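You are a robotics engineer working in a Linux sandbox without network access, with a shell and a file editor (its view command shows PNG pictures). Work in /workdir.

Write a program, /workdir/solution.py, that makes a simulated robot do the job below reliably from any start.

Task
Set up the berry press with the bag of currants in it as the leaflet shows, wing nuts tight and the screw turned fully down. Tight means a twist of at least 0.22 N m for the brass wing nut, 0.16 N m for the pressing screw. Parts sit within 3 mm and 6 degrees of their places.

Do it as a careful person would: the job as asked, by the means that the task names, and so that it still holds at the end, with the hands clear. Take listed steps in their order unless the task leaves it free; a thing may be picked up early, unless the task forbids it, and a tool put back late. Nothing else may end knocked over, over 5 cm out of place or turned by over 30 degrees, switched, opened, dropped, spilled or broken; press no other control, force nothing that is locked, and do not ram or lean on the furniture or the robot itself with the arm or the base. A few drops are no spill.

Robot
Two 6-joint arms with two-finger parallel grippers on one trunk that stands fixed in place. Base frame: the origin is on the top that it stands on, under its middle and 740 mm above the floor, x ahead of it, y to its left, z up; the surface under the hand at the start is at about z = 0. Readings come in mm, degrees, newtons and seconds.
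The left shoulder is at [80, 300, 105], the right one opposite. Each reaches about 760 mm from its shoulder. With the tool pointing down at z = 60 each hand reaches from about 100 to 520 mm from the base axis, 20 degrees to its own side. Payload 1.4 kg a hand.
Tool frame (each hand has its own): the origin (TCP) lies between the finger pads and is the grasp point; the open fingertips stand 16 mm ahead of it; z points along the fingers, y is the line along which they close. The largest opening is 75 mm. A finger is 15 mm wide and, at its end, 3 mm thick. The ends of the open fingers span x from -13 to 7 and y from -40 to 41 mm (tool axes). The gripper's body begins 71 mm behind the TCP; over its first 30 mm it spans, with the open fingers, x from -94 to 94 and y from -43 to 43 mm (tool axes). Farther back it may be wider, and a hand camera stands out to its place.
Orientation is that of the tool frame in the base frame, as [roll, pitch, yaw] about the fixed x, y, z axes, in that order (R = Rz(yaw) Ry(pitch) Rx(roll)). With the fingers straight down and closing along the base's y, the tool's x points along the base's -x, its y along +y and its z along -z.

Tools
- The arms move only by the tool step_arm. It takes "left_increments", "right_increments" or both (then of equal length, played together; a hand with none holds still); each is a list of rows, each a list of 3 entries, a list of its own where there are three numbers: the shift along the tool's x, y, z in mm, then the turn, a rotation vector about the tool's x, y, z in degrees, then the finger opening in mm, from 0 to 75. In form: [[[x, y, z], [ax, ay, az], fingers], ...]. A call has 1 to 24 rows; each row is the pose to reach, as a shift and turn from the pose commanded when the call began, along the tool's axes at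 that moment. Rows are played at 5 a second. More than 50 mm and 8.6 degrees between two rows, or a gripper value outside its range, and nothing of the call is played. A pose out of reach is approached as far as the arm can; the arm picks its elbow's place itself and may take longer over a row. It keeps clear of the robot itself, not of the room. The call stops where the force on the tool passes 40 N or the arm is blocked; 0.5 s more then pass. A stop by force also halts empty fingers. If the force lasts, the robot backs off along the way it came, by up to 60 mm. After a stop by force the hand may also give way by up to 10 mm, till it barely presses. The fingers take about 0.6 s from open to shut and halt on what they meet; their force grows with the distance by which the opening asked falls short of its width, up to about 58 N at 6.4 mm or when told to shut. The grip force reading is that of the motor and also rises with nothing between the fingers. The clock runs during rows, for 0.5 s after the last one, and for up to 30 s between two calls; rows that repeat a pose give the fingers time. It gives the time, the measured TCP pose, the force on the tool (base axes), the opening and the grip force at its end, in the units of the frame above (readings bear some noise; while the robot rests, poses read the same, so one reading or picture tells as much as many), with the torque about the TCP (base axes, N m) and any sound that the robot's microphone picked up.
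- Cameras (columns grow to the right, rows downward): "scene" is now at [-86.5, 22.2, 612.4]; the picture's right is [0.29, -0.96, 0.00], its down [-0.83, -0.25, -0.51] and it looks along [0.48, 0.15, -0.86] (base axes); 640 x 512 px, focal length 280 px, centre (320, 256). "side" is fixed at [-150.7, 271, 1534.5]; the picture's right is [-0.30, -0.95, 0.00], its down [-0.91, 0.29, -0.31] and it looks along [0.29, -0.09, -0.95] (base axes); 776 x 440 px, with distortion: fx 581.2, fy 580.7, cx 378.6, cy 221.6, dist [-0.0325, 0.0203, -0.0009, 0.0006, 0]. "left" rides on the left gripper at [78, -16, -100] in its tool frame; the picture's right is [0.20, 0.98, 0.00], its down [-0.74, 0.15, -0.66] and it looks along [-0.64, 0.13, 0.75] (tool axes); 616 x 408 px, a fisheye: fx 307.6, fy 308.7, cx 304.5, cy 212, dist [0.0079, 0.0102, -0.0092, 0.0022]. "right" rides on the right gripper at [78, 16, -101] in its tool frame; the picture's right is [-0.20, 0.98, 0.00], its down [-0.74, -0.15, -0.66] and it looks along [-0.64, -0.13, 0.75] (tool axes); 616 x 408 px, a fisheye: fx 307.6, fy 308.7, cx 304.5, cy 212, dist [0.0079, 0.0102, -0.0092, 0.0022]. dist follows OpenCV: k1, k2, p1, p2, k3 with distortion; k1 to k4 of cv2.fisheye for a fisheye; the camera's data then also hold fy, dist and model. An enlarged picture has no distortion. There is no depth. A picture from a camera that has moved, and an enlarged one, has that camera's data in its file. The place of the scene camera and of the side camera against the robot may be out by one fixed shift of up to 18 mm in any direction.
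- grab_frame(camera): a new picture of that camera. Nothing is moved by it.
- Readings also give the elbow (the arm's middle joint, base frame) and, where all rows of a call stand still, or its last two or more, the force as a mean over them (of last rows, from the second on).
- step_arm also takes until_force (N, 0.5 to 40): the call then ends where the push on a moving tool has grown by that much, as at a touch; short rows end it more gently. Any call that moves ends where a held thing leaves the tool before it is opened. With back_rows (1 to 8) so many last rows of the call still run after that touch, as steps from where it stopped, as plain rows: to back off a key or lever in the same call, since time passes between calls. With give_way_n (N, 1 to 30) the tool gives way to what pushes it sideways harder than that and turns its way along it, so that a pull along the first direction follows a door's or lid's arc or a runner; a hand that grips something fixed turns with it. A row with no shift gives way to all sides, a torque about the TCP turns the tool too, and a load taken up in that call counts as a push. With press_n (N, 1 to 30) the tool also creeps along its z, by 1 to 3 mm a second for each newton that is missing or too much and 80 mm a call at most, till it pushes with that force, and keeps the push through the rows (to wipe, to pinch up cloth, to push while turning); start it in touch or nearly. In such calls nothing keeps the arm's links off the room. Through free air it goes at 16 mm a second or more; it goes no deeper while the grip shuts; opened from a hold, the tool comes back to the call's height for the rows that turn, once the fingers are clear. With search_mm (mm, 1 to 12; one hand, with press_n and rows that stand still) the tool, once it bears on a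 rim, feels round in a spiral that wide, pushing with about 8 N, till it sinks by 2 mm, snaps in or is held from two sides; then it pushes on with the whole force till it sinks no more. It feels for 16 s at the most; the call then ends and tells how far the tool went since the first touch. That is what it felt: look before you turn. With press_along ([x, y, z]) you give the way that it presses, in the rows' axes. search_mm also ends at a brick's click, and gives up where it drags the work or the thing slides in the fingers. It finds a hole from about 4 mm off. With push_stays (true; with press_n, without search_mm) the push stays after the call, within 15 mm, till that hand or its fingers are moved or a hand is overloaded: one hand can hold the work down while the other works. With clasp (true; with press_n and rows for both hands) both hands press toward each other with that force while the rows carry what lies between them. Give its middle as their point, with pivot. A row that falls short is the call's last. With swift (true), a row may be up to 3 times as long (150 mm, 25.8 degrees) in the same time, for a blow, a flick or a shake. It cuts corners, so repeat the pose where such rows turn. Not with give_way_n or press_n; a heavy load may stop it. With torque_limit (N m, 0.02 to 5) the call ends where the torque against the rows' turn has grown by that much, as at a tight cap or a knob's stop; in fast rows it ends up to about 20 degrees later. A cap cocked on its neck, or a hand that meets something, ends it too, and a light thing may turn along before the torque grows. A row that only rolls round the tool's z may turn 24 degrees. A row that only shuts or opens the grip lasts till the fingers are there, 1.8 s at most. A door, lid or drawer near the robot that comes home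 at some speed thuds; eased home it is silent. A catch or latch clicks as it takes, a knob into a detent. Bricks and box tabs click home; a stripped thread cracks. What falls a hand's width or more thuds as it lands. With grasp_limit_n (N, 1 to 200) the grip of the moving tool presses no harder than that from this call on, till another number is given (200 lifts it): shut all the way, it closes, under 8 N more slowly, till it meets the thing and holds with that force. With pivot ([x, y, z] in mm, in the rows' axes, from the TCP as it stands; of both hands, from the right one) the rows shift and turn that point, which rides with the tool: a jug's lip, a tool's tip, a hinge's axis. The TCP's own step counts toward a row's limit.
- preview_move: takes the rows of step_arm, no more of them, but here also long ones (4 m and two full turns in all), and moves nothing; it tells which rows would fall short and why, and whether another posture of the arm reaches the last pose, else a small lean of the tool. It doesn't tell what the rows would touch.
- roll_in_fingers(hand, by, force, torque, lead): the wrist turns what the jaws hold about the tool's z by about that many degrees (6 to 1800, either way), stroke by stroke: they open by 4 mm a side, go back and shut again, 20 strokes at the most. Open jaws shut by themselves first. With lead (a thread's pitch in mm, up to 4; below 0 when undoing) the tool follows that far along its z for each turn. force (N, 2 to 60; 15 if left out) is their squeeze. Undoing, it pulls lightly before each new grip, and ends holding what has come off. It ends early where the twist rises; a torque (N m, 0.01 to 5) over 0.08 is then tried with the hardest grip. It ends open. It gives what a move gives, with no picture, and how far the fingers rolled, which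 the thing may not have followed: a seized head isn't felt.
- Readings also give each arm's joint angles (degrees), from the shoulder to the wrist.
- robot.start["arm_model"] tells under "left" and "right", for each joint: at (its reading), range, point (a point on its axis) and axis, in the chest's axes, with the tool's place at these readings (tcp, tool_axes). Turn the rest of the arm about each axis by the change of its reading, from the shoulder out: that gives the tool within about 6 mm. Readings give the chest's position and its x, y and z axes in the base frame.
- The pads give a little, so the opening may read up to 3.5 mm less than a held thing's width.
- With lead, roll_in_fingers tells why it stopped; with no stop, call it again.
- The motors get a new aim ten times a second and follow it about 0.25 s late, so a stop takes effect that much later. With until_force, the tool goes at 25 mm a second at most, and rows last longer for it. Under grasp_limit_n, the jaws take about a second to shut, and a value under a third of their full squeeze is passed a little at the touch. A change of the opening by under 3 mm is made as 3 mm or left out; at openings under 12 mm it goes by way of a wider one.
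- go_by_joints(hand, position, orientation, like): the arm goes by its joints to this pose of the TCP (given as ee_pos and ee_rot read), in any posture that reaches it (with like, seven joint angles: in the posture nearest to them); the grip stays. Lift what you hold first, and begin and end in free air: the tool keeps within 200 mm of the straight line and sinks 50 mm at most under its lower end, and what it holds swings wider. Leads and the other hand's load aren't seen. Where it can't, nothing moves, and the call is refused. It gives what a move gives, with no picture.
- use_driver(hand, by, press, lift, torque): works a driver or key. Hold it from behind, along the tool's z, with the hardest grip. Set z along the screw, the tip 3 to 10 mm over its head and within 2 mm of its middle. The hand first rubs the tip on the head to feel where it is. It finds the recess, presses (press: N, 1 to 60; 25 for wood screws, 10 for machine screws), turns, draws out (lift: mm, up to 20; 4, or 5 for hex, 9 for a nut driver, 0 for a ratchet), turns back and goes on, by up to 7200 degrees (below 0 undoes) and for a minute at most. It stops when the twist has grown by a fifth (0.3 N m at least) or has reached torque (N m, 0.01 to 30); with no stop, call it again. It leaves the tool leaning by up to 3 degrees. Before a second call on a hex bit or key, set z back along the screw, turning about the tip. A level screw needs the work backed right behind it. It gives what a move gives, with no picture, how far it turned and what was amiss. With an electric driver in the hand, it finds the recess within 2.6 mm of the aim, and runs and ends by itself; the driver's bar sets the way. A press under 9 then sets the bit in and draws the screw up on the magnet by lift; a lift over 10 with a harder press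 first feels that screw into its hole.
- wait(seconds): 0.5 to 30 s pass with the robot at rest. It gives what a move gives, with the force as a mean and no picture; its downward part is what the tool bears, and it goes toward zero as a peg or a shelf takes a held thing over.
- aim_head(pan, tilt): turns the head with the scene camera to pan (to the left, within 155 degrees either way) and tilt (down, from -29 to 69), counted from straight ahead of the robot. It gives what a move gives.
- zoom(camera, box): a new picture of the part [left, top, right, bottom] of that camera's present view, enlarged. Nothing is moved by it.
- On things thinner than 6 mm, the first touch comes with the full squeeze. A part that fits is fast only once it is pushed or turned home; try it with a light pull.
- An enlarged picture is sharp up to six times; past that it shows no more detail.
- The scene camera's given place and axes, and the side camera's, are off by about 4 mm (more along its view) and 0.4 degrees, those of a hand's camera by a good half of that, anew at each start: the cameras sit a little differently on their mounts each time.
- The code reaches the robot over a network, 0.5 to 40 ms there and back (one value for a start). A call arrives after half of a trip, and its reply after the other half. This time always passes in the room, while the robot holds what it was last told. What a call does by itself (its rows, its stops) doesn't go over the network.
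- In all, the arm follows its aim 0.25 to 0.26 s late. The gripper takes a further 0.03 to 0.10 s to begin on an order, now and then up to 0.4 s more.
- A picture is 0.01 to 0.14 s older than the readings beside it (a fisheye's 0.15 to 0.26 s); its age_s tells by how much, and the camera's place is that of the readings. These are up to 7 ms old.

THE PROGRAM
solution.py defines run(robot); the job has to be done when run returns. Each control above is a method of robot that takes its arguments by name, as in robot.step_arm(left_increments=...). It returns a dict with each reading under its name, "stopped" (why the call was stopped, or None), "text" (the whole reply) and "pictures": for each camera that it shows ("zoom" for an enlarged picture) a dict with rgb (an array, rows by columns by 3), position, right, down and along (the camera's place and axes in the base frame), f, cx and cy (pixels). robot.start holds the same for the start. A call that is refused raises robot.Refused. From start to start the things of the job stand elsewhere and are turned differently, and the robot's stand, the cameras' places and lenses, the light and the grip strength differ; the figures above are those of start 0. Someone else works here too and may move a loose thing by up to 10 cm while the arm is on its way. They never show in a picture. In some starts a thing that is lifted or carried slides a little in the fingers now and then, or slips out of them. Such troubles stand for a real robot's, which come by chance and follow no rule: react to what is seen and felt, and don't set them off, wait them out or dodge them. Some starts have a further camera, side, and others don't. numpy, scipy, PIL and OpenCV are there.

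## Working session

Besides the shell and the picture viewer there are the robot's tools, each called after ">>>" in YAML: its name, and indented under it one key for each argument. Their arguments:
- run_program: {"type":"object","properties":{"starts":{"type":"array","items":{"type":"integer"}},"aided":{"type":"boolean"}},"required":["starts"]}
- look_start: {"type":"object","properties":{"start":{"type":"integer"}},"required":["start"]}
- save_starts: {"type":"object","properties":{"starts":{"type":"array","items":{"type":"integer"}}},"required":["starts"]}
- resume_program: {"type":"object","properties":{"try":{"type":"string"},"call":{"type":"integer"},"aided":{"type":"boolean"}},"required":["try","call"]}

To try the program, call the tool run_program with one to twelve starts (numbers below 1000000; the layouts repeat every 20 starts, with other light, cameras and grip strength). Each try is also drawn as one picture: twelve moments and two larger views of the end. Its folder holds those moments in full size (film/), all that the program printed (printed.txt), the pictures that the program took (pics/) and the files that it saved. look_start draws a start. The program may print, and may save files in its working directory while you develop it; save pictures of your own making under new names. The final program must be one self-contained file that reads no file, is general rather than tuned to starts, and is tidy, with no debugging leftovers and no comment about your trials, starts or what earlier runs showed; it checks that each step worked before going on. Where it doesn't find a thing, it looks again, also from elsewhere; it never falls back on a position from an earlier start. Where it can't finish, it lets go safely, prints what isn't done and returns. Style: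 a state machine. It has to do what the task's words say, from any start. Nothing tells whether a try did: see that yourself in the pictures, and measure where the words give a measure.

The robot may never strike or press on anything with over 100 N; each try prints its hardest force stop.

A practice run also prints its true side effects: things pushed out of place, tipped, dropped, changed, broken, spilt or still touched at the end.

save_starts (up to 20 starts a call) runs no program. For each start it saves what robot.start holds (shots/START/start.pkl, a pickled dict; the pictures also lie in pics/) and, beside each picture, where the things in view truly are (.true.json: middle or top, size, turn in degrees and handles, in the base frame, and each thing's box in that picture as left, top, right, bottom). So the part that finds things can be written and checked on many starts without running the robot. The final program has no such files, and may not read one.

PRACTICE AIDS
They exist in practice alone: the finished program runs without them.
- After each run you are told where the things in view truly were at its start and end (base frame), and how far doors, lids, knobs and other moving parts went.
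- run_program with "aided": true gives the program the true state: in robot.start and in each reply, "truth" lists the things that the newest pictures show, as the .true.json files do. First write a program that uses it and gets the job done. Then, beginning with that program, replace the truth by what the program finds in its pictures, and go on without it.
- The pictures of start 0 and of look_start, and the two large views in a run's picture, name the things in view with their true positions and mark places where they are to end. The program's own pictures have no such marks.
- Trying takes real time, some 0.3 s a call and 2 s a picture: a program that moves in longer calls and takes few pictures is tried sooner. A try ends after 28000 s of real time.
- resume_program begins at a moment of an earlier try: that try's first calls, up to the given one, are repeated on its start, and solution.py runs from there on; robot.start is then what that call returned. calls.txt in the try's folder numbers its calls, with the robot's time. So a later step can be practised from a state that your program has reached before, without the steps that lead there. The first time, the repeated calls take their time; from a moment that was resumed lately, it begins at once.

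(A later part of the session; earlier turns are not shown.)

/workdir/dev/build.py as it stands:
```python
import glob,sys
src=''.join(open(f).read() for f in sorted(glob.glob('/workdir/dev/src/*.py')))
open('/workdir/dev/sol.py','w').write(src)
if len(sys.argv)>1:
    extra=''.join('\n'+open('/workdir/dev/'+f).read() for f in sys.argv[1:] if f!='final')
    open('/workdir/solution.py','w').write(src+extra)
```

```bash
cd /workdir/dev; ls ../runs/069_start163/st | grep -E "^08|^09|^10" | head -30; W=170 ./lg 069_start163 825 870 | head -70
```

```text
0805_1140.30_carry.pkl
0807_1145.40_set_down.pkl
0809_1147.40_release.pkl
0812_1150.10_plan.pkl
0814_1158.50_approach.pkl
0817_1167.40_grasp.pkl
0824_1173.20_carry.pkl
0826_1177.70_fit.pkl
0834_1184.70_release.pkl
0836_1187.30_check.pkl
0837_1187.30_plan.pkl
0841_1195.80_recover.pkl
0843_1198.50_plan.pkl
0857_1232.10_recover.pkl
0861_1241.80_hunt.pkl
0888_1310.00_recover.pkl
0893_1318.60_hunt.pkl
0897_1328.90_recover.pkl
0901_1337.80_hunt.pkl
0917_1380.30_recover.pkl
0922_1388.80_hunt.pkl
1056_1722.60_recover.pkl
1058_1726.00_plan.pkl
[825 1178] >l 19r 175.5 70.2 -263.0 | -24.2 80.2 45.3 g0 @ 334.8 49.0 232.6 F 0.9 0.8 -0.7 M -0.02 0.05 0.02 gap 13.6 55.9 
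[826 1178] see l press OK q0.71 v0.16 inn 0.0 -0.5 -0.0 -0.3 0.2 -0.4 | at 349.4 49.9 0.0
[826 1178] see l yoke OK q0.70 v0.30 inn -0.0 -1.9 -0.5 0.9 -0.3 0.3 | press 0.1 -0.5 143.7 0.4 -0.4 0.5
[826 1178] see l screw OK q0.86 v0.87 inn 0.3 0.3 -0.4 0.0 0.2 0.2 | press -3.9 0.1 176.6 -1.8 0.8 -74.1
[826 1178] == fit | screw screw wall 1248
[827 1179] >l 5r -9.8 1.3 5.3 | -0.3 1.2 0.4 g0 @ 336.3 48.3 219.3 F 0.1 -0.9 -1.5 M 0.00 0.08 -0.04 gap 13.6 56.3 
[828 1179] see l press OK q0.72 v0.17 inn 0.8 0.7 0.4 -0.2 0.2 0.1 | at 349.4 49.9 0.0
[828 1179] see l yoke OK q0.73 v0.36 inn 0.1 0.9 -0.2 -0.4 -0.6 -0.3 | press 0.0 -0.3 143.7 0.4 -0.6 0.3
[828 1179] see l screw OK q0.89 v0.86 inn 0.4 0.0 0.2 -0.0 -0.2 -0.1 | press -2.5 -0.9 163.4 -0.5 1.0 -74.8
[829 1181] >l 6r 2.7 -0.3 0.4 | -0.1 0.8 -0.4 g0 @ 337.5 47.6 221.0 F -0.8 -1.1 -0.9 M 0.01 0.08 -0.02 gap 13.6 56.2 
[830 1181] see l press OK q0.70 v0.17 inn 0.2 0.8 0.6 -0.1 0.1 -0.1 | at 349.4 49.9 0.0
[830 1181] see l yoke OK q0.71 v0.34 inn 0.1 0.6 -0.1 -0.3 -0.4 -0.0 | press 0.0 -0.1 143.6 0.3 -0.6 0.4
[830 1181] see l screw OK q0.87 v0.87 inn -0.3 -0.1 0.3 0.1 0.0 -0.0 | press -0.6 -2.3 165.2 -0.0 0.1 -74.8
[831 1183] >l 6r 1.3 -1.6 0.5 | 0.2 0.0 -0.1 g0 @ 337.9 50.2 222.0 F -0.7 -1.2 -1.1 M -0.03 0.10 -0.04 gap 13.6 55.8 
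[832 1183] see l press OK q0.70 v0.17 inn 0.1 0.3 -0.2 -0.1 0.0 -0.0 | at 349.4 49.9 0.0
[832 1183] see l yoke OK q0.68 v0.34 inn 0.1 -0.6 0.0 0.4 -0.6 0.2 | press 0.1 -0.5 143.7 0.4 -0.7 0.4
[832 1183] see l screw OK q0.88 v0.86 inn -0.0 0.0 0.0 -0.1 -0.1 -0.1 | press -0.3 0.3 166.3 -0.1 0.2 -74.9
[833 1185] >l 4r -11.7 0.2 4.7 | 0.2 0.2 -0.2 g0 until_force=14 @ 338.7 49.6 210.5 F -3.8 0.8 2.3 M -0.06 0.39 -0.01 gap 13.6 56.1 
[834 1185] see l press OK q0.70 v0.17 inn 0.8 0.5 -0.4 0.1 0.0 0.0 | at 349.4 49.9 0.0
[834 1185] see l yoke OK q0.74 v0.37 inn 0.1 0.3 -0.3 -0.3 -0.6 -0.1 | press 0.1 -0.4 143.7 0.4 -0.8 0.4
[834 1185] see l screw OK q0.84 v0.88 inn -0.3 0.3 -0.3 1.4 0.1 -0.8 | press 1.7 0.2 155.0 1.4 -1.0 -74.9
[834 1185] == release | screw screw wall 1257
[835 1186] >l 1r 0.0 0.0 0.0 g29 @ 338.9 49.9 214.5 F -0.8 -0.5 0.7 M 0.00 0.11 -0.01 gap 29.7 0.0 
[836 1187] >l 5r 5.0 1.2 -40.9 | -0.2 2.0 -0.5 g29 @ 305.5 40.0 235.0 F 0.4 3.3 -1.3 M -0.01 0.07 -0.06 gap 29.7 0.0 
[836 1187] == check | screw screw wall 1259
[837 1187] see l press OK q0.76 v0.13 inn -0.8 -0.5 -0.3 -0.1 -0.1 -0.3 | at 349.4 49.9 0.0
[837 1187] see l half 1 OK q0.65 v0.04 inn 0.2 -0.7 -0.7 -0.6 0.2 -0.8 | press 0.0 -1.1 36.1 -0.0 -0.1 89.9
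[837 1187] see l half 2 OK q0.76 v0.25 inn -0.3 -0.5 -0.3 -0.0 0.2 -0.3 | press -0.1 -0.4 36.0 0.1 -0.1 -90.0
[837 1187] see l pin 1 NO | press -70.9 -1.0 52.8 -0.6 -0.9 30.5
[837 1187] see l pin 1 NO | press -70.9 -1.0 52.8 -0.6 -0.9 30.5
[837 1187] see l pin 2 OK q0.60 v0.26 inn -0.5 -0.8 -0.1 0.4 -0.3 -0.8 | press 71.1 -0.4 53.1 0.0 0.1 -74.9
[837 1187] see l pin 2 OK q0.60 v0.26 inn -0.5 -0.8 -0.1 0.4 -0.3 -0.8 | press 71.1 -0.4 53.1 0.0 0.1 -74.9
[837 1187] see l screw OK q0.70 v0.97 inn -0.2 -3.1 -1.8 0.1 1.0 0.0 | press 0.8 1.0 154.5 0.8 0.7 -74.4
[837 1187] == plan | screw screw wall 1260
[837 1187] == prepare_screw | screw screw wall 1260
[838 1190] >l 1r 0.0 0.0 -0.0 g0 grasp_limit_n=10 @ 305.8 40.3 234.9 F 0.0 -1.0 0.4 M -0.03 0.08 -0.03 gap 0.0 0.1 
[839 1195] >l 24r 38.2 -20.4 1.7 | 39.9 -56.4 -130.6 g0 @ 311.5 66.2 270.0 F -1.9 1.1 -2.9 M -0.02 -0.05 0.02 gap 0.0 0.0 
[840 1196] >l 1r 0.0 0.0 0.0 g0 @ 311.9 66.1 270.5 F -1.7 1.4 -3.1 M 0.00 -0.06 -0.01 gap 0.0 0.0 
[841 1196] see l press OK q0.84 v0.05 inn 1.2 -0.2 -0.6 -0.4 -0.2 -0.1 | at 349.4 49.9 0.0
[841 1196] see l screw OK q0.67 v0.73 inn -1.0 -1.4 -0.0 0.9 -0.0 28.4 | press -0.6 -0.6 155.0 0.9 0.4 104.7
[841 1196] tint screw 0.10
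[841 1196] !! Trouble the screw is not to be seen on its thread
[841 1196] == recover | screw screw wall 1265
[842 1197] >l 1r 0.0 0.0 0.0 g20 @ 310.8 67.0 269.2 F -1.2 0.0 -1.8 M -0.01 -0.01 0.01 gap 19.9 0.0 
[843 1198] >l 4r -9.7 -0.3 -11.4 g20 @ 311.3 66.8 285.7 F -1.8 1.9 -3.4 M 0.00 -0.04 0.02 gap 19.9 0.1 
[843 1198] == plan | screw screw wall 1266
[843 1198] == search | screw screw wall 1266
[844 1200] >l 5r 142.3 38.2 29.6 | 1.1 21.3 4.1 g20 @ 262.7 149.1 170.9 F 1.4 -2.3 2.0 M -0.01 -0.05 0.05 gap 19.9 0.1 
[845 1201] >l 1r 0.0 0.0 0.0 g75 @ 262.0 149.6 171.0 F 1.7 -1.2 1.5 M -0.02 -0.04 0.00 gap 74.9 0.1 
[846 1201] sift 0.30L q0.59 t65 275 38 30 | 0.30L q0.37 t82 274 85 40 | 0.32L q0.33 t82 279 29 29 | 0.30L q0.31 t82 312 94 69
[846 1201] discover l screw 335.4 49.9 0.0 FOUND 277.2 29.6 28.2 tilt 55 1s
[847 1206] >l 14r 24.2 -46.3 57.7 | 37.9 3.3 -91.6 g75 @ 227.0 116.1 105.8 F 2.1 -0.5 1.9 M 0.01 0.02 0.01 gap 74.9 0.0 
[848 1206] see l screw OK q0.60 v0.25 inn 2.7 -1.5 4.9 0.3 2.4 0.7 | press -104.0 -28.0 4.7 69.3 31.4 147.3
[848 1206] tint screw 0.26
[849 1212] >l 24r 32.7 -46.8 -9.1 | 36.1 8.1 -175.7 g75 @ 234.0 85.4 155.8 F 1.0 0.9 0.2 M -0.01 0.03 -0.02 gap 74.9 0.1 
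[850 1213] >l 5r -6.5 -2.3 9.4 | 5.2 8.3 27.6 g75 @ 233.3 76.3 148.4 F 1.2 1.8 -1.4 M -0.05 0.01 -0.02 gap 74.9 0.1 
[851 1213] see l screw OK q0.43 v0.15 inn -1.3 1.8 2.5 -1.0 0.1 -2.3 | press -103.1 -28.5 4.3 69.5 31.3 147.1
[851 1213] tint screw 0.95
[852 1217] >l 15r 15.9 -8.9 7.5 | 23.6 7.0 -104.5 g75 @ 247.8 89.9 142.6 F -0.6 -0.6 -0.1 M 0.05 -0.14 -0.05 gap 74.9 0.0 
[853 1217] see l screw OK q0.55 v0.29 inn -2.3 0.1 -0.6 -0.7 3.8 0.7 | press -100.9 -29.5 1.7 64.8 31.0 150.4
[853 1217] tint screw 0.64
[854 1223] >l 24r 624.3 255.7 -277.1 | -75.5 -5.8 -131.9 g75 @ -95.2 730.3 190.9 F 2.5 -4.6 -2.5 M -0.06 0.01 0.09 gap 74.9 0.1 
[855 1224] >l 4r 3.0 134.3 9.1 | -9.9 -0.5 -11.6 g75 @ -223.3 690.1 183.7 F -1.8 2.8 2.4 M -0.09 -0.04 0.00 gap 74.9 0.1 
[856 1230] >r 24r 520.2 279.3 -571.4 | -97.9 -68.5 -127.0 g28 @ 452.3 -224.5 284.5 F 2.0 1.2 3.0 M -0.02 0.14 0.04 gap 28.3 0.1 
[857 1232] >r 11r -128.7 297.2 -70.0 | -38.8 -12.4 -55.8 g28 @ 314.3 -18.0 221.4 F 0.2 2.2 1.1 M -0.08 -0.02 0.02 gap 28.3 0.0 STOP 11 (right hand): the force on the tool
[857 1232] !! Trouble the right arm was stopped: STOP 11 (right hand): the force on the tool passed its limit at 45 N (the readings are from after the stop); the commande
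[857 1232] == recover | screw screw wall 1289
[858 1233] >r 1r 0.0 0.0 0.0 g48 @ 309.3 -22.4 216.5 F -0.7 0.0 0.4 M 0.05 -0.07 0.07 gap 47.9 0.0 
[859 1234] >r 4r 2.7 -9.3 -11.5 g48 @ 306.1 -23.7 227.7 F -2.3 -4.7 -5.1 M -0.02 0.02 0.02 gap 47.9 0.0 
[860 1240] >r 24r 516.7 523.0 -203.1 | -38.1 -78.3 -156.4 g48 @ 87.8 -739.8 149.6 F 0.6 -1.2 0.5 M 0.03 0.03 -0.03 gap 48.3 0.0 
```

>>> resume_program:
  try: "069_start163"
  call: 837

```text
start 163: the program ran to its end; ended at 1268 s after 73 calls; force stops 0; side effects: none; picture: runs/070_start163/film.png
truly, at the start (base frame, mm): wooden drain grid middle [427.0, 254.0, 8.0], turned -73.0 degrees; stave basket half middle [264.0, 232.0, 45.0], turned 56.0 degrees; stave basket half middle [321.0, 458.0, 45.0], turned -28.0 degrees; brass-headed pin middle [192.0, -333.0, 47.0], turned -81.0 degrees; brass-headed pin middle [201.0, -388.0, 47.0], turned -81.0 degrees; tied bag of currants middle [499.0, 80.0, 37.0], turned 71.0 degrees; green pressing disc middle [219.0, -129.0, 14.0], turned -80.0 degrees; green yoke middle [434.0, -194.0, 9.0], turned -106.0 degrees; brass wing nut middle [530.0, -205.0, 11.0], turned -25.0 degrees; brass wing nut middle [207.0, 119.0, 11.0], turned -75.0 degrees; pressing screw middle [308.0, -379.0, 10.0], turned 11.0 degrees; pin holder middle [234.0, -354.0, 20.0], turned -81.0 degrees; berry press leaflet middle [694.0, 48.0, 133.0], turned -86.0 degrees; must basin middle [690.0, 530.0, 43.0], turned -90.0 degrees
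truly, at the end (base frame, mm): wooden drain grid middle [350.0, 51.0, 38.0], turned -90.0 degrees; stave basket half middle [350.0, 23.0, 81.0], turned 90.0 degrees; stave basket half middle [350.0, 75.0, 81.0], turned -90.0 degrees; brass-headed pin middle [422.0, 50.0, 94.0], turned -73.0 degrees; brass-headed pin middle [278.0, 49.0, 94.0], turned 33.0 degrees; tied bag of currants middle [350.0, 49.0, 83.0], turned 71.0 degrees; green pressing disc middle [350.0, 50.0, 112.0], turned -50.0 degrees; green yoke middle [350.0, 50.0, 153.0], turned -90.0 degrees; brass wing nut middle [350.0, -50.0, 169.0], turned 18.0 degrees; brass wing nut middle [350.0, 150.0, 169.0], turned -50.0 degrees; pressing screw middle [350.0, 50.0, 170.0], turned 111.0 degrees
The press is set up.
done 11 {'grid': 1, 'disc': 1, 'right nut': 1} {'left half': 1, 'front pin': 1, 'yoke': 1} sim 1268 wall 97 calls 910 rss 141
```

```bash
cd /workdir/dev; cp -r src src_bak18; ./cf; python3 build.py final; cp ../solution.py final_v18.py; python3 unused.py; awk 'length>120' ../solution.py; python3 build.py x_dev.py; df -h /workdir | tail -1
```

```text
/dev/vda        252G   26G   56G  32% /
```

>>> run_program:
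  starts: [165,166,167,168,169,170]

```text
start 165: the program ran to its end; ended at 1168 s after 779 calls; force stops 0; side effects: none; picture: runs/071_start165/film.png
truly, at the start (base frame, mm): wooden drain grid middle [469.0, 412.0, 8.0], turned -70.0 degrees; stave basket half middle [261.0, 145.0, 45.0], turned -51.0 degrees; stave basket half middle [307.0, 370.0, 45.0], turned -1.0 degrees; brass-headed pin middle [213.0, -395.0, 47.0], turned -94.0 degrees; brass-headed pin middle [209.0, -451.0, 47.0], turned -94.0 degrees; tied bag of currants middle [512.0, 154.0, 37.0], turned -143.0 degrees; green pressing disc middle [134.0, -91.0, 14.0], turned -65.0 degrees; green yoke middle [494.0, -265.0, 9.0], turned 95.0 degrees; brass wing nut middle [486.0, -102.0, 11.0], turned -30.0 degrees; brass wing nut middle [303.0, -555.0, 11.0], turned -66.0 degrees; pressing screw middle [371.0, -282.0, 10.0], turned -28.0 degrees; pin holder middle [249.0, -426.0, 20.0], turned -94.0 degrees; must basin middle [690.0, 430.0, 43.0], turned -90.0 degrees; berry press leaflet middle [707.0, -33.0, 133.0], turned -89.0 degrees
truly, at the end (base frame, mm): wooden drain grid middle [350.0, -50.0, 38.0], turned -90.0 degrees; stave basket half middle [351.0, -24.0, 81.0], turned -90.0 degrees; stave basket half middle [350.0, -77.0, 81.0], turned 89.0 degrees; brass-headed pin middle [423.0, -51.0, 94.0], turned -20.0 degrees; brass-headed pin middle [279.0, -49.0, 94.0], turned 14.0 degrees; tied bag of currants middle [349.0, -48.0, 83.0], turned -175.0 degrees; green pressing disc middle [351.0, -49.0, 112.0], turned -84.0 degrees; green yoke middle [350.0, -50.0, 153.0], turned 90.0 degrees; brass wing nut middle [350.0, -150.0, 169.0],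 turned 48.0 degrees; brass wing nut middle [350.0, 50.0, 169.0], turned 67.0 degrees; pressing screw middle [350.0, -50.0, 170.0], turned 76.0 degrees
The press is set up.
done 11 {} {'bag': 1} sim 1168 wall 1384 calls 779 rss 503

start 166: the program ran to its end; ended at 1168 s after 834 calls; force stops 0; side effects: none; picture: runs/071_start166/film.png
truly, at the start (base frame, mm): wooden drain grid middle [417.0, 479.0, 8.0], turned -50.0 degrees; stave basket half middle [170.0, 334.0, 45.0], turned -11.0 degrees; stave basket half middle [238.0, 521.0, 45.0], turned -115.0 degrees; brass-headed pin middle [182.0, -124.0, 47.0], turned -102.0 degrees; brass-headed pin middle [170.0, -179.0, 47.0], turned -102.0 degrees; tied bag of currants middle [482.0, 284.0, 37.0], turned 34.0 degrees; green pressing disc middle [133.0, 114.0, 14.0], turned 6.0 degrees; green yoke middle [525.0, 45.0, 9.0], turned -70.0 degrees; brass wing nut middle [343.0, -11.0, 11.0], turned 35.0 degrees; brass wing nut middle [277.0, -42.0, 11.0], turned 43.0 degrees; pressing screw middle [416.0, -229.0, 10.0], turned 94.0 degrees; pin holder middle [214.0, -160.0, 20.0], turned -102.0 degrees
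truly, at the end (base frame, mm): wooden drain grid middle [350.0, 150.0, 38.0], turned -90.0 degrees; stave basket half middle [351.0, 125.0, 81.0], turned 90.0 degrees; stave basket half middle [350.0, 177.0, 81.0], turned -89.0 degrees; brass-headed pin middle [279.0, 150.0, 94.0], turned -59.0 degrees; brass-headed pin middle [423.0, 152.0, 94.0], turned -28.0 degrees; tied bag of currants middle [350.0, 150.0, 83.0], turned 35.0 degrees; green pressing disc middle [351.0, 150.0, 112.0], turned 24.0 degrees; green yoke middle [350.0, 150.0, 153.0], turned -89.0 degrees; brass wing nut middle [350.0, 50.0, 169.0], turned 36.0 degrees; brass wing nut middle [350.0, 250.0, 169.0], turned -20.0 degrees; pressing screw middle [350.0, 150.0, 170.0], turned 117.0 degrees
The press is set up.
done 11 {} {'right half': 1, 'yoke': 1} sim 1168 wall 1399 calls 834 rss 509

start 167: the program ran to its end; ended at 1136 s after 785 calls; force stops 0; side effects: none; picture: runs/071_start167/film.png
truly, at the start (base frame, mm): wooden drain grid middle [501.0, -200.0, 8.0], turned 142.0 degrees; stave basket half middle [180.0, -154.0, 45.0], turned 121.0 degrees; stave basket half middle [262.0, 71.0, 45.0], turned 80.0 degrees; brass-headed pin middle [272.0, -610.0, 47.0], turned -99.0 degrees; brass-headed pin middle [263.0, -666.0, 47.0], turned -99.0 degrees; tied bag of currants middle [484.0, 195.0, 37.0], turned -147.0 degrees; green pressing disc middle [200.0, -389.0, 14.0], turned 31.0 degrees; green yoke middle [497.0, -670.0, 9.0], turned 135.0 degrees; brass wing nut middle [378.0, -465.0, 11.0], turned -103.0 degrees; brass wing nut middle [550.0, -373.0, 11.0], turned -142.0 degrees; pressing screw middle [96.0, -614.0, 10.0], turned -101.0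 degrees; pin holder middle [305.0, -644.0, 20.0], turned -99.0 degrees; must basin middle [690.0, 230.0, 43.0], turned -90.0 degrees
truly, at the end (base frame, mm): wooden drain grid middle [350.0, -250.0, 38.0], turned -90.0 degrees; stave basket half middle [351.0, -276.0, 81.0], turned 90.0 degrees; stave basket half middle [350.0, -224.0, 81.0], turned -90.0 degrees; brass-headed pin middle [278.0, -250.0, 94.0], turned -46.0 degrees; brass-headed pin middle [423.0, -249.0, 94.0], turned -43.0 degrees; tied bag of currants middle [351.0, -250.0, 83.0], turned 109.0 degrees; green pressing disc middle [351.0, -249.0, 112.0], turned 114.0 degrees; green yoke middle [350.0, -249.0, 153.0], turned -90.0 degrees; brass wing nut middle [350.0, -350.0, 169.0], turned -25.0 degrees; brass wing nut middle [350.0, -150.0, 169.0], turned -156.0 degrees; pressing screw middle [350.0, -249.0, 170.0], turned 61.0 degrees
grid: the right arm was stopped: stopped in row 9 (right hand): the held thing left the tool; the commanded pose is now the measured one
disc: the right arm was stopped: stopped in row 4 (right hand): the held thing left the tool; the commanded pose is now the measured one
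The press is set up.
done 11 {'grid': 1, 'disc': 1} {} sim 1136 wall 1347 calls 785 rss 485

start 168: the program ran to its end; ended at 2018 s after 1078 calls; force stops 0; side effects: none; picture: runs/071_start168/film.png
truly, at the start (base frame, mm): wooden drain grid middle [337.0, 670.0, 8.0], turned -154.0 degrees; stave basket half middle [186.0, 283.0, 45.0], turned -21.0 degrees; stave basket half middle [135.0, 536.0, 45.0], turned -110.0 degrees; brass-headed pin middle [288.0, -124.0, 47.0], turned -118.0 degrees; brass-headed pin middle [262.0, -173.0, 47.0], turned -118.0 degrees; tied bag of currants middle [425.0, 478.0, 37.0], turned -101.0 degrees; green pressing disc middle [247.0, 53.0, 14.0], turned 152.0 degrees; green yoke middle [414.0, -119.0, 9.0], turned -89.0 degrees; brass wing nut middle [154.0, -79.0, 11.0], turned 145.0 degrees; brass wing nut middle [441.0, 85.0, 11.0], turned 136.0 degrees; pressing screw middle [548.0, 20.0, 10.0], turned -68.0 degrees; pin holder middle [309.0, -167.0, 20.0], turned -118.0 degrees; berry press leaflet middle [699.0, 250.0, 133.0], turned -90.0 degrees
truly, at the end (base frame, mm): wooden drain grid middle [349.0, 250.0, 38.0], turned 89.0 degrees; stave basket half middle [350.0, 224.0, 81.0], turned 90.0 degrees; stave basket half middle [350.0, 277.0, 81.0], turned -90.0 degrees; brass-headed pin middle [278.0, 251.0, 94.0], turned -70.0 degrees; brass-headed pin middle [423.0, 250.0, 94.0], turned -45.0 degrees; tied bag of currants middle [350.0, 249.0, 83.0], turned -143.0 degrees; green pressing disc middle [350.0, 249.0, 112.0], turned -177.0 degrees; green yoke middle [351.0, 250.0, 153.0], turned -90.0 degrees; brass wing nut middle [350.0, 150.0, 169.0], turned 168.0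 degrees; brass wing nut middle [350.0, 350.0, 169.0], turned 159.0 degrees; pressing screw middle [455.0, 36.0, 10.0], turned -39.0 degrees
Not done: screw
done 10 {} {'right half': 1, 'left half': 2} sim 2018 wall 2005 calls 1078 rss 482

start 169: the program ran to its end; ended at 1227 s after 908 calls; force stops 0; side effects: none; picture: runs/071_start169/film.png
truly, at the start (base frame, mm): wooden drain grid middle [504.0, 431.0, 8.0], turned 3.0 degrees; stave basket half middle [117.0, 155.0, 45.0], turned 127.0 degrees; stave basket half middle [344.0, 494.0, 45.0], turned -95.0 degrees; brass-headed pin middle [201.0, -332.0, 47.0], turned -80.0 degrees; brass-headed pin middle [211.0, -387.0, 47.0], turned -80.0 degrees; tied bag of currants middle [387.0, 303.0, 37.0], turned 179.0 degrees; green pressing disc middle [176.0, -42.0, 14.0], turned 81.0 degrees; green yoke middle [406.0, -307.0, 9.0], turned -94.0 degrees; brass wing nut middle [541.0, -163.0, 11.0], turned -135.0 degrees; brass wing nut middle [500.0, 141.0, 11.0], turned -26.0 degrees; pressing screw middle [238.0, -194.0, 10.0], turned -114.0 degrees; pin holder middle [244.0, -352.0, 20.0], turned -80.0 degrees; berry press leaflet middle [712.0, 80.0, 133.0], turned -90.0 degrees; must basin middle [690.0, 530.0, 43.0], turned -90.0 degrees
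truly, at the end (base frame, mm): wooden drain grid middle [349.0, 51.0, 38.0], turned -90.0 degrees; stave basket half middle [349.0, 25.0, 81.0], turned 91.0 degrees; stave basket half middle [350.0, 77.0, 81.0], turned -89.0 degrees; brass-headed pin middle [421.0, 52.0, 94.0], turned -71.0 degrees; brass-headed pin middle [277.0, 51.0, 94.0], turned 13.0 degrees; tied bag of currants middle [350.0, 51.0, 83.0], turned 130.0 degrees; green pressing disc middle [349.0, 51.0, 112.0], turned 111.0 degrees; green yoke middle [350.0, 49.0, 153.0], turned -90.0 degrees; brass wing nut middle [350.0, -50.0, 169.0], turned -146.0 degrees; brass wing nut middle [350.0, 150.0, 169.0], turned -35.0 degrees; pressing screw middle [350.0, 49.0, 170.0], turned 111.0 degrees
The press is set up.
done 11 {} {'left half': 2, 'right half': 1, 'front pin': 1, 'back pin': 1, 'yoke': 1} sim 1227 wall 1515 calls 908 rss 485

start 170: the program ran to its end; ended at 1146 s after 804 calls; force stops 0; side effects: none; picture: runs/071_start170/film.png
truly, at the start (base frame, mm): wooden drain grid middle [342.0, 195.0, 8.0], turned 96.0 degrees; stave basket half middle [165.0, 72.0, 45.0], turned -33.0 degrees; stave basket half middle [260.0, 353.0, 45.0], turned 38.0 degrees; brass-headed pin middle [244.0, -353.0, 47.0], turned -107.0 degrees; brass-headed pin middle [228.0, -407.0, 47.0], turned -107.0 degrees; tied bag of currants middle [522.0, 116.0, 37.0], turned 1.0 degrees; green pressing disc middle [158.0, -104.0, 14.0], turned 32.0 degrees; green yoke middle [487.0, -424.0, 9.0], turned 73.0 degrees; brass wing nut middle [323.0, -516.0, 11.0], turned -129.0 degrees; brass wing nut middle [259.0, -274.0, 11.0], turned -137.0 degrees; pressing screw middle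 [300.0, -399.0, 49.0], turned -107.0 degrees; pin holder middle [273.0, -391.0, 20.0], turned -107.0 degrees; must basin middle [690.0, 430.0, 43.0], turned -90.0 degrees; berry press leaflet middle [691.0, -11.0, 133.0], turned -88.0 degrees
truly, at the end (base frame, mm): wooden drain grid middle [350.0, -51.0, 38.0], turned 90.0 degrees; stave basket half middle [350.0, -24.0, 81.0], turned -90.0 degrees; stave basket half middle [350.0, -76.0, 81.0], turned 90.0 degrees; brass-headed pin middle [278.0, -50.0, 94.0], turned -14.0 degrees; brass-headed pin middle [423.0, -50.0, 94.0], turned -30.0 degrees; tied bag of currants middle [350.0, -49.0, 83.0], turned -29.0 degrees; green pressing disc middle [351.0, -50.0, 112.0], turned 32.0 degrees; green yoke middle [350.0, -51.0, 153.0], turned 90.0 degrees; brass wing nut middle [350.0, -150.0, 169.0], turned -160.0 degrees; brass wing nut middle [350.0, 50.0, 169.0], turned -140.0 degrees; pressing screw middle [350.0, -51.0, 170.0], turned 45.0 degrees
left nut: the nut does not go into its place
The press is set up.
done 11 {'left nut': 1} {'right half': 1, 'yoke': 1} sim 1146 wall 1376 calls 804 rss 494
```

```bash
cd /workdir/dev; grep -n "==\|!!" ../runs/071_start168/log.txt | grep "screw" | cut -c1-130 | head -70
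```

```text
1144:[675 940] == plan | screw nut 2  wall 1159
1145:[675 940] == shove | screw screw  wall 1160
1155:[684 967] == hunt | screw screw  wall 1179
1156:[684 967] == search | screw screw  wall 1179
1173:[694 995] == audit | screw screw  wall 1199
1181:[696 998] == plan | screw screw  wall 1203
1182:[696 998] == shove | screw screw  wall 1204
1189:[702 1015] == hunt | screw screw  wall 1218
1190:[702 1015] == search | screw screw  wall 1218
1207:[712 1042] == audit | screw screw  wall 1239
1215:[714 1045] == plan | screw screw  wall 1243
1216:[714 1045] == shove | screw screw  wall 1243
1222:[719 1060] == hunt | screw screw  wall 1255
1223:[719 1060] == search | screw screw  wall 1255
1241:[733 1099] == audit | screw screw  wall 1282
1249:[735 1102] == plan | screw screw  wall 1286
1250:[735 1102] == shove | screw screw  wall 1287
1259:[743 1129] == hunt | screw screw  wall 1307
1260:[743 1129] == search | screw screw  wall 1307
1276:[752 1155] == audit | screw screw  wall 1327
1284:[754 1158] == plan | screw screw  wall 1331
1285:[754 1158] == shove | screw screw  wall 1332
1291:[759 1171] == hunt | screw screw  wall 1342
1292:[759 1171] == search | screw screw  wall 1342
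1306:[766 1186] == audit | screw screw  wall 1355
1314:[768 1188] == plan | screw screw  wall 1358
1315:[768 1188] == shove | screw screw  wall 1359
1321:[773 1202] == hunt | screw screw  wall 1369
1322:[773 1202] == search | screw screw  wall 1369
1340:[784 1228] == audit | screw screw  wall 1390
1348:[786 1233] == plan | screw screw  wall 1396
1349:[786 1233] == shove | screw screw  wall 1397
1355:[791 1248] == hunt | screw screw  wall 1408
1356:[791 1248] == search | screw screw  wall 1408
1372:[800 1273] == audit | screw screw  wall 1427
1380:[802 1276] == plan | screw screw  wall 1431
1381:[802 1276] == shove | screw screw  wall 1432
1390:[810 1303] == hunt | screw screw  wall 1451
1391:[810 1303] == search | screw screw  wall 1451
1407:[819 1328] == audit | screw screw  wall 1468
1415:[821 1331] == plan | screw screw  wall 1472
1416:[821 1331] == shove | screw screw  wall 1472
1422:[826 1345] == hunt | screw screw  wall 1482
1423:[826 1345] == search | screw screw  wall 1482
1444:[840 1384] == audit | screw screw  wall 1507
1452:[842 1387] == plan | screw screw  wall 1510
1453:[842 1387] == shove | screw screw  wall 1511
1459:[847 1402] == hunt | screw screw  wall 1522
1460:[847 1402] == search | screw screw  wall 1522
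1477:[857 1426] == audit | screw screw  wall 1540
1485:[859 1431] == plan | screw screw  wall 1546
1486:[859 1431] == shove | screw screw  wall 1546
1492:[864 1447] == hunt | screw screw  wall 1557
1493:[864 1447] == search | screw screw  wall 1557
1507:[871 1461] == audit | screw screw  wall 1569
1515:[873 1466] == plan | screw screw  wall 1574
1516:[873 1466] == shove | screw screw  wall 1575
1522:[878 1482] == hunt | screw screw  wall 1587
1523:[878 1482] == search | screw screw  wall 1587
1539:[887 1509] == audit | screw screw  wall 1607
1547:[889 1511] == plan | screw screw  wall 1611
1548:[889 1511] == shove | screw screw  wall 1612
1554:[894 1526] == hunt | screw screw  wall 1623
1555:[894 1526] == search | screw screw  wall 1623
1576:[908 1565] == audit | screw screw  wall 1650
1584:[910 1568] == plan | screw screw  wall 1654
1585:[910 1568] == shove | screw screw  wall 1654
1591:[915 1582] == hunt | screw screw  wall 1664
1592:[915 1582] == search | screw screw  wall 1664
1608:[924 1607] == audit | screw screw  wall 1686
```

```bash
cd /workdir/dev; sed -n 1,120p src/e_planner.py
```

```text
# ---------------------------------------------------------------------------------- planning

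WIDE_OPEN = 75
TRAVEL_CLEARANCE = 12
ROUTE_EFFORTS = ((0, 0, TRAVEL_CLEARANCE, 0.8), (250, 1.5, TRAVEL_CLEARANCE, 0.8), (1000, 3, TRAVEL_CLEARANCE, 0.5),
                 (1200, 3, 5, 0.3))
TALLEST_PART = 92
LEANS = (-24, -12, 0, 8, 16, 24, 32, 40, 48, 56)
STEEP_LEANS = (-56, -44, -32, -16, 0, 16, 32, 44, 56)


class Trouble(Exception):
    """Something did not go as it should."""


def park_joints(hand):
    return np.array([125 * SIDE[hand], 20, 75, 45, 0, 0.0])


@dataclass(frozen=True, eq=False)
class Grasp:
    """A way to hold a thing. The frame lies in the thing where the pads meet it, with y the closing line.

    In a rough grasp the thing may turn as the fingers shut: it only serves to move it into the open.
    """
    frame: np.ndarray
    lean: float
    width: float
    opening: float
    cost: float = 0
    round: bool = False
    rise: float = 1
    rough: bool = False

    @cached_property
    def tool(self):
        """The tool's pose in the thing's axes. However it leans, the fingertips end in the frame's xy plane."""
        angle = np.radians(self.lean)
        lowest = 2.5 * np.cos(angle) + (10 * np.sin(angle) if angle > 0 else -7 * np.sin(angle))
        return self.frame @ shift(z=lowest) @ turn(Y, -self.lean) @ DOWN @ shift(1, 0, 2.5 - FINGERTIP)


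ACROSS, BOTH_WAYS = turn(Z, 90), turn(Z, [90, -90])
BESIDE = ACROSS @ turn(Y, -90) @ shift(z=-4)


def family(frame, width, spare, cost=0, leans=LEANS, **more):
    """The grasps at one spot, with the fingers opened so much wider on each side before they shut."""
    opening = min(width + 2 * spare, WIDE_OPEN)
    return [Grasp(frame, lean, width, opening, cost + (lean / 32) ** 2, **more) for lean in leans]


def grid_grasps():
    yield from family(shift(z=4) @ ACROSS, 10.6, 7)
    for way in BOTH_WAYS:
        yield from family(shift(23, 0, 7) @ way, 56.7, 7, 0.6)
        yield from family(shift(37.5, 0, 7) @ way, 27.7, 7, 0.8)


def half_grasps():
    """By a stave at its top and, for a half that has fallen over, at its foot, by the last stave's edge or by a lug."""
    for stave, way in itertools.product(np.arange(-3.5, 4), BOTH_WAYS):
        wall, last = turn(Z, STAVE * stave) @ shift(56.2), abs(stave) > 3
        top, cost = shift(z=81 if last else 79.5) @ wall @ way, 0.15 * stave ** 2 + 2 * last
        yield from family(top, 6.4, 8, cost)
        if abs(stave) > 2:
            yield from family(top, 6.4, 8, cost + 3, (-56, -44, 66))
            yield from family(shift(z=10.5) @ turn(X, 180) @ wall @ way, 6.4, 8, 1, (*STEEP_LEANS, 66))
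        if last:
            below_lugs = shift(z=16 + 5 * np.sign(stave)) @ wall @ turn(X, -90 * np.sign(stave))
            yield from family(below_lugs @ way, 6.4, 8, 2, (0, -16), rise=0)
    lugs = shift(0, LUG_SPACING * np.array([-1, -1, 1]), [28.4, 64.4, 38.6])
    for lug, way, angle in itertools.product(lugs, turn(X, [90, -90]), range(0, 360, 24)):
        yield from family(lug @ way @ turn(Y, angle) @ shift(z=-5), 9.1, 7, 4, (0,), rise=0)


def pin_grasps():
    yield from family(shift(z=70), 14.8, 7, round=True)
    for way, (height, width, cost) in itertools.product(turn(Z, [0, 180]), ((74, 14.8, 1), (35, 7, 3))):
        yield from family(shift(z=height) @ BESIDE @ way, width, 7, cost, STEEP_LEANS, round=True, rise=0)


def bag_grasps():
    yield from family(shift(z=58), 17, 10, round=True)
    yield from family(shift(z=66) @ BESIDE, 17, 10, 3, (0, -16, -32), round=True, rise=0)


def disc_grasps():
    yield from family(shift(z=11), 37, 8, round=True)


def yoke_grasps():
    for skew in (-28, -14, 0, 14, 28):
        yield from family(shift(z=3) @ turn(Z, 90 + skew), 33.8, 9, (skew / 28) ** 2, round=True)


def nut_grasps():
    """By the hub's sides, by its faces to stand up a fallen nut, roughly, and across the wings."""
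    nut = KINDS["nut"]
    for skew, lean in itertools.product((-24, 0, 24), LEANS):
        yield from family(turn(Z, skew) @ shift(lean / 20, 0, 2), 21, 9, (skew / 24) ** 2, [lean], round=True)
    for roll, way in itertools.product((-14, 0, 14), turn(Z, [0, 180])):
        yield from family(turn(Z, roll) @ shift(0, 2.5, 6) @ turn(X, -90) @ way, 12, 6, abs(roll) / 40, [0], rise=0)
    for rest, way in itertools.product(turn(X, [90, 130]), turn(Z, [*range(-60, 61, 30), *range(120, 241, 30)])):
        frame = inv(nut.lying(rest)) @ way @ shift(z=2.5)
        points = apply(inv(frame), nut.shape.cloud(2))
        span = points[abs(points[:, 0]) < 11, 1]
        yield from family(frame @ shift(y=(span.min() + span.max()) / 2), np.ptp(span), 6, 6, (-16, 8, 32), rough=True)
    yield from family(shift(z=6) @ ACROSS, 43, 7, 2.5)


def screw_grasps():
    """By the head, by the spindle, and by either arm of the bar."""
    yield from family(shift(z=71), 23.8, 8, round=True)
    spindle = shift(z=43) @ BESIDE @ turn(Z, 180)
    yield from family(spindle, 13.4, 8, 0.5, (40, 32, 24, 16, 0, -12), round=True, rise=0)
    for along, way in itertools.product((28, -28), turn(Z, [0, 180])):
        yield from family(shift(along, -5, BAR_HEIGHT) @ turn(X, -90) @ way, 11.8, 8, 2, (0, 16, 32), round=True)
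```

```bash
cd /workdir/dev; sed -n 200,470p src/e_planner.py
```

```text
            legs = np.stack([np.tile(path[-1], (len(best), 1)), ends[best]], 1)
            best = best[self.along(legs, 6, gap, load) > min(room - 0.7, 5)]
            if not len(best):
                break
            path.append(ends[best[0]])
            room = rooms[best[0]]
        return path

    def cross(self, start, end, gap, load, count, spread, wanted, easing):
        """Waypoints of a short way, low with a load, through a net of so many postures. Else None.

        Where an end has less clearance than is wanted, the way has to gain so many mm for each degree from there.
        """
        def spare(joints):
            needed = (at_ends - 1 + easing * norm(joints[:, None] - [start, end])).min(1)
            return self.clearance(joints, gap, load) - np.minimum(needed, wanted)

        @cache
        def clear(a, b):
            return spare(np.linspace(nodes[a], nodes[b], int(norm(nodes[a] - nodes[b]) / 1.2) + 2)[1:]).min() >= 0

        at_ends, random = self.clearance(np.array([start, end]), gap, load), np.random.default_rng(0)
        detours = random.normal((0, -18, 0, -8, 0, 0), (9, 12, 16, 18, 7, 9), (count, 6))
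        detours *= random.uniform(0, spread, (count, 1))
        nodes = start + random.uniform(-0.2, 1.2, (count, 1)).clip(0, 1) * (end - start) + detours
        nodes = np.clip(nodes, LOWEST + (8, 50, 35, 4, 8, 3), HIGHEST - 3)
        nodes = np.vstack([start, end, nodes[spare(nodes) > 3]])
        tips = links(HERE, nodes)[-1][:, :3, 3]
        lengths = norm(nodes[:, None] - nodes) + 0.15 * norm(tips[:, None] - tips)
        near = lengths.argsort(1).argsort(1) < np.where(np.arange(len(nodes)) < 2, 40, 14)[:, None]
        near[0, 1] = True
        heights = (tips[:, None, 2] + tips[:, 2]).clip(0) * (load is not None)
        costs = (near | near.T) * (5 + lengths * (1 + heights / 400))
        for _ in range(200):
            onward, path = dijkstra(costs, indices=1, return_predecessors=True)[1], [0]
            while onward[path[-1]] >= 0:
                path.append(onward[path[-1]])
            blocked = [leg for leg in itertools.pairwise(path) if not clear(*leg)]
            if not blocked:
                break
            for a, b in blocked:
                costs[a, b] = costs[b, a] = 0
        if blocked or len(path) == 1:
            return None
        kept = [0]
        while kept[-1] != 1:
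            kept.append(next(node for node in path[::-1] if clear(kept[-1], node)))
        return list(nodes[kept[1:]])

    def route(self, goal, gap, load=None):
        """A way from where the arm is to the goal, as waypoints that lead out, across and in. Else None."""
        out, back = self.escape(self.belief.joints[self.hand], gap, load), self.escape(goal, gap, load)
        for effort in ROUTE_EFFORTS:
            if across := self.cross(out[-1], back[-1], gap, load, *effort):
                return out[1:], across, back[-2::-1]
        return None


def joint_cost(joints):
    """How awkward a run of postures is; infinite where one is out of reach."""
    room = joint_room(joints).min(-1)
    backward = np.maximum(abs(joints[..., 0]) - 90, 0)
    strain = np.nan_to_num((backward / 15) ** 2 + (joints[..., 4] / 70) ** 2 + (joints[..., 5] / 140) ** 2).mean(-1)
    return np.where(room > 1, strain + np.maximum(1 - room / 13, 0) ** 2 * 3.5, np.inf)


def back_off(tool, distance, rise=1):
    """The tool drawn back along its fingers, and as much upward as the rise says."""
    way = np.multiply.outer(rise, (0, 0, 1)) - tool[..., :3, 2]
    return shift(*np.moveaxis(way / norm(way)[..., None] * distance, -1, 0)) @ tool


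HOVER = 40
REGRASP, EASY, AWKWARD = 2.5, 5.5, 12


def stances(belief, hand, tracks, grasps, room=None, slack=0):
    """The cost of holding a thing along each track, a run of its poses ending at rest, with each grasp."""
    costs = np.full((len(tracks), len(grasps)), np.inf)
    for column, grasp in enumerate(grasps):
        rests, balls = tracks[:, -1] @ grasp.tool, arm_balls(hand, round(grasp.opening))[6]
        rows = np.flatnonzero(rests[:, 2, 2] < -0.15)
        rows = rows[(rests[rows, 2, :3] @ balls[:, :3].T - balls[:, 3]).min(1) + rests[rows, 2, 3] > -2]
        if not len(rows):
            continue
        hovers = [back_off(rests[rows, None], distance, grasp.rise) for distance in (HOVER / 2, HOVER)]
        joints = belief.joints_for(hand, np.concatenate([tracks[rows] @ grasp.tool, *hovers], 1))
        strain = joint_cost(joints)
        best = np.argsort(strain)[:min(np.isfinite(strain).sum(), 10)]
        if room is None:
            costs[rows, column] = strain
        elif len(best):
            shut, opened = (room.clearance(part.reshape(-1, 6), gap).reshape(len(best), -1).min(1)
                            for part, gap in ((joints[best, :-3], grasp.width), (joints[best, -3:], grasp.opening)))
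            clearance = np.minimum(shut, opened)
            crowding = np.where(clearance > 0, 3 / (1 + abs(clearance)), 3 - clearance)
            costs[rows[best], column] = np.where(clearance > -slack, strain[best] + crowding, np.inf)
    return costs


@dataclass
class Move:
    """One carrying of a thing: the turn that names its pose for the grasp, and the pose in which it ends."""
    hand: str
    grasp: Grasp
    symmetry: np.ndarray
    seat: np.ndarray
    lift: float
    cost: float
    final: bool = True


def raised(poses, heights):
    """Tracks that come straight down on to each of the poses."""
    return shift(z=heights) @ poses[:, None]


def unfitness(name, grasp):
    """How ill a grasp serves to fit a part: the fingers can cover a nut's hole, and the bag can hide the basket."""
    if grasp.rough or name.startswith("nut") and not grasp.rise:
        return np.inf
    return 3 * (name == "bag" and grasp.lean > 32)


def plan_move(belief, name, tracks, in_place, banned, slack):
    """The best next move of a thing toward one of the tracks: straight there, or to a place to regrasp it.

    With slack, the hand may come so much nearer to other things in picking it up.
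    """
    kind, grasps = kind_of(name), grasps_of(name.split()[0])
    lift = 0 if in_place else 45 if belief.places[name].parent == "holder" else 25
    own = {hand: np.array([float(grasp.cost) for grasp in grasps]) for hand in SIDE}
    for hand, grasp in banned:
        unlikeness = norm(untwist(inv(grasp.tool) @ [other.tool for other in grasps]))
        own[hand] += (grasp in grasps) * 1.5 * np.exp(-(unlikeness / 25) ** 2)
    turns = symmetries(kind)
    rooms = {hand: Room(belief, hand, [name]) for hand in SIDE}
    if in_place:
        turns = inv(belief.pose(name)) @ shift(*belief.pose(name)[:3, 3] - tracks[0, -1, :3, 3]) @ tracks[:, -1]
        turns = symmetries(kind)[[abs(wrap(yaw_of(symmetries(kind)) - yaw)).argmin() for yaw in yaw_of(turns)]]
    starts = raised(belief.pose(name) @ turns, [lift, 0])
    picks = {hand: stances(belief, hand, starts, grasps, rooms[hand], slack) + own[hand] for hand in SIDE}

    def best(hand, tracks, places):
        totals = picks[hand].min(0) + places.min(0)
        column = totals.argmin()
        row = picks[hand][:, column].argmin()
        return Move(hand, grasps[column], turns[row], tracks[row if in_place else places[:, column].argmin(), -1],
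                    lift, totals[column])

    unfit = np.array([unfitness(name, grasp) for grasp in grasps])
    places = {hand: stances(belief, hand, tracks, grasps, rooms[hand]) + unfit for hand in SIDE}
    choice = min((best(hand, tracks, places[hand]) for hand in SIDE), key=lambda move: move.cost)
    goals = {hand: places[hand].min(0) for hand in SIDE}
    for rest in () if in_place else kind.rests:
        righter = tilt_of(rest) < tilt_of(belief.pose(name)) - 15
        if choice.cost < (EASY if rest is kind.rests[0] else AWKWARD if righter else np.inf):
            break
        stops = raised((free_spots(belief, name, rest)[:, None] @ turns).reshape(-1, 4, 4), [25, 0])
        rough = {hand: stances(belief, hand, stops, grasps).reshape(-1, len(turns), len(grasps)).min(1)
                 for hand in SIDE}
        stops = stops.reshape(-1, len(turns), 2, 4, 4)
        first = np.min([rough[hand] + picks[hand].min(0) for hand in SIDE], (0, 2))
        second = np.min([rough[hand] + own[hand] + goals[hand] for hand in SIDE], (0, 2))
        for stop in stops[np.argsort(first + second)[:min(np.isfinite(first + second).sum(), 8)]]:
            there = {hand: stances(belief, hand, stop, grasps, rooms[hand]) for hand in SIDE}
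            move = min((best(hand, stop, there[hand]) for hand in SIDE), key=lambda move: move.cost)
            onward = min((there[hand].min(0) + own[hand] + goals[hand]).min() for hand in SIDE)
            move.cost, move.final = REGRASP + 0.5 * move.cost + onward, False
            choice = min(choice, move, key=lambda move: move.cost)
        for hand in SIDE:
            goals[hand] = np.minimum(goals[hand], (rough[hand] + second[:, None]).min(0, initial=np.inf) + REGRASP)
    return choice if np.isfinite(choice.cost) else None


def plan_rest(belief, name, hand, grasp, origin):
    """A move that sets the held thing down on the table: if need be just as it hangs, or back where it was taken."""
    hanging = Grasp(HERE, 16, 0, 0).tool @ inv(grasp.tool)
    for rest in (*kind_of(name).rests, shift(*-hanging[:3, 3]) @ hanging):
        spots = (free_spots(belief, name, rest)[:, None] @ symmetries(kind_of(name))).reshape(-1, 4, 4)
        costs = stances(belief, hand, raised(spots, [25, 0]), [grasp], Room(belief, hand))[:, 0]
        if np.isfinite(costs).any():
            return Move(hand, grasp, HERE, spots[costs.argmin()], 25, costs.min(), False)
    back = origin @ inv(grasp.tool)
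    return Move(hand, grasp, HERE, shift(z=max(-kind_of(name).bottom(back), 0)) @ back, 25, 0, False)


def free_spots(belief, name, rest):
    """Poses in which a thing could be set down, turned so, on a clear part of the table."""
    kind, press = kind_of(name), belief.pose("press")
    others = [apply(belief.pose(other), kind_of(other).shape.cloud(8)) for other in belief.places if other != name]
    spots = np.array(list(itertools.product(range(120, 500, 50), range(-550, 551, 50))))
    spots = spots[abs(spots[:, 1] - press[1, 3]) < 500]
    clear = cKDTree(np.vstack(others + [MAST.cloud(8)])[:, :2]).query(spots)[0] > kind.shape.radius + 22
    spots = spots[clear][np.argsort(norm(spots[clear] - (250, 0)))[:24]]
    yaws = turn(Z, np.arange(0, 360 if tilt_of(rest) else kind.period or 1, 30))
    return (shift(*spots.T)[:, None] @ yaws @ kind.lying(rest)).reshape(-1, 4, 4)


def plan_shove(belief, name, attempt):
    """A hand, and the poses of its tool, with which the shut fingers push a thing toward more room. Else None."""
    pose, spots = belief.pose(name), free_spots(belief, name, HERE)[:, :3, 3]
    loose = [part for part in PARTS if part in belief.places and belief.places[part].parent == "table"]
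    others, fixed = Surroundings(belief, name), Surroundings(belief, name, loose)
    points = apply(pose, kind_of(name).shape.cloud(4))
    middle, tracks, costs, random = points.mean(0), [], [], np.random.default_rng(attempt)
    for way, length in itertools.product(turn(Z, np.arange(0, 360, 15))[:, :3, :3], (45, 75, 110)):
        slid = shift(*np.outer(way[:, 0], np.linspace(15, length, 6))) @ pose
        if fixed.near(slid, 5).any():
            continue
        crowding = 60 * others.near(slid, 8).mean() + 8 * others.near(slid, 25).mean() + random.uniform(0, 2)
        crowding += sum(others.near(slid[-1], distance).any() for distance in (8, 25, 45))
        local = (points - middle) @ way
        along = local[abs(local[:, 1]) < 8, 0].min() - 18 + np.array([0, 0, 0, 0.5, 1]) * (length + 12)
        remoteness = norm((spots - middle - length * way[:, 0])[:, :2]).min(initial=300)
        for height in (points[:, 2].min() + 5, max(middle[2] - 5, 5)):
            tracks.append((*middle[:2], height) + np.outer(along, way[:, 0]) + np.outer((45, 22, 0, 0, 0), (0, 0, 1)))
            costs.append(remoteness / 25 + crowding + height / 60)
    if not tracks:
        return None
    leans = [Grasp(HERE, lean, 0, 0).tool for lean in (-20, 8, 30, 50)]
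    leans = (turn(Z, np.arange(0, 360, 30))[:, None] @ leans).reshape(-1, 1, 4, 4)
    tools, options = (shift(*np.moveaxis(tracks, -1, 0))[:, None] @ leans).reshape(-1, 5, 4, 4), []
    for hand in SIDE:
        joints = belief.joints_for(hand, tools)
        totals = joint_cost(joints) + np.repeat(costs, len(leans))
        whole, firm = Room(belief, hand), Room(belief, hand, loose)
        for rows in np.array_split(np.argsort(totals)[:np.isfinite(totals).sum()], 24):
            for room, leg, count in ((whole, [2, 2], 1), (whole, [2, 0], 3), (firm, [2, 3], 6), (firm, [3, 4], 4)):
                rows = rows[room.along(joints[rows][:, leg], count, 0, None) > 1] if len(rows) else rows
            if len(rows):
                options.append((totals[rows[0]], hand, tools[rows[0]]))
                break
    return min(options, key=lambda option: option[0])[1:] if options else None


def viewpoint(belief, hand, point, distance, wrist):
    """Joints, near to these two wrist angles, from which a hand's camera looks down at a point. Else None."""
    bearing, lean, roll, far = np.array(list(itertools.product(
        range(0, 360, 15), range(0, 71, 10), range(-120, 121, 20), (distance, 1.25 * distance)))).T
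    aims = camera_mount(hand) + np.outer(far, (-0.41, 0, 0.91))
    tools = shift(*point) @ turn(Z, bearing) @ turn(Y, -lean) @ DOWN @ turn(Z, roll) @ shift(*-aims.T)
    slant = np.degrees(np.arccos((apply(tools, [camera_mount(hand)])[:, 0, 2] - point[2]) / far))
    joints = belief.joints_for(hand, tools)
    costs = norm(joints[:, 4:] - wrist) + 0.2 * norm(joints - belief.joints[hand]) + slant + far / 2
    fit = (joint_room(joints) > 6) & (slant < 45)
    joints = joints[fit][np.argsort(costs[fit])[:400]]
    if not len(joints):
        return None
    room = Room(belief, hand, above_all=True)
    clearance = np.minimum(room.clearance(joints, WIDE_OPEN), room.clearance(joints, 0))
    return next(iter(joints[clearance >= Room.FAR]), None)


NUT_OPENING, ENTRY_HEIGHT = 54, 32
STIR_RADIUS, BAR_LEAD = 40, 20
MOST_STROKES, MOST_STIRS = 45, 70


@dataclass
class Turning:
    """How a hand goes round a thread: its tool's pose at bearing zero, and the torques met while it ran freely.

    With a radius the tool keeps its orientation and circles; without, it swings from the first bearing to the last.
    It comes and goes best near the bearing of entry.
    """
    hand: str
    tool: np.ndarray
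    radius: float = 0
    first: float = 0
    last: float = 0
```

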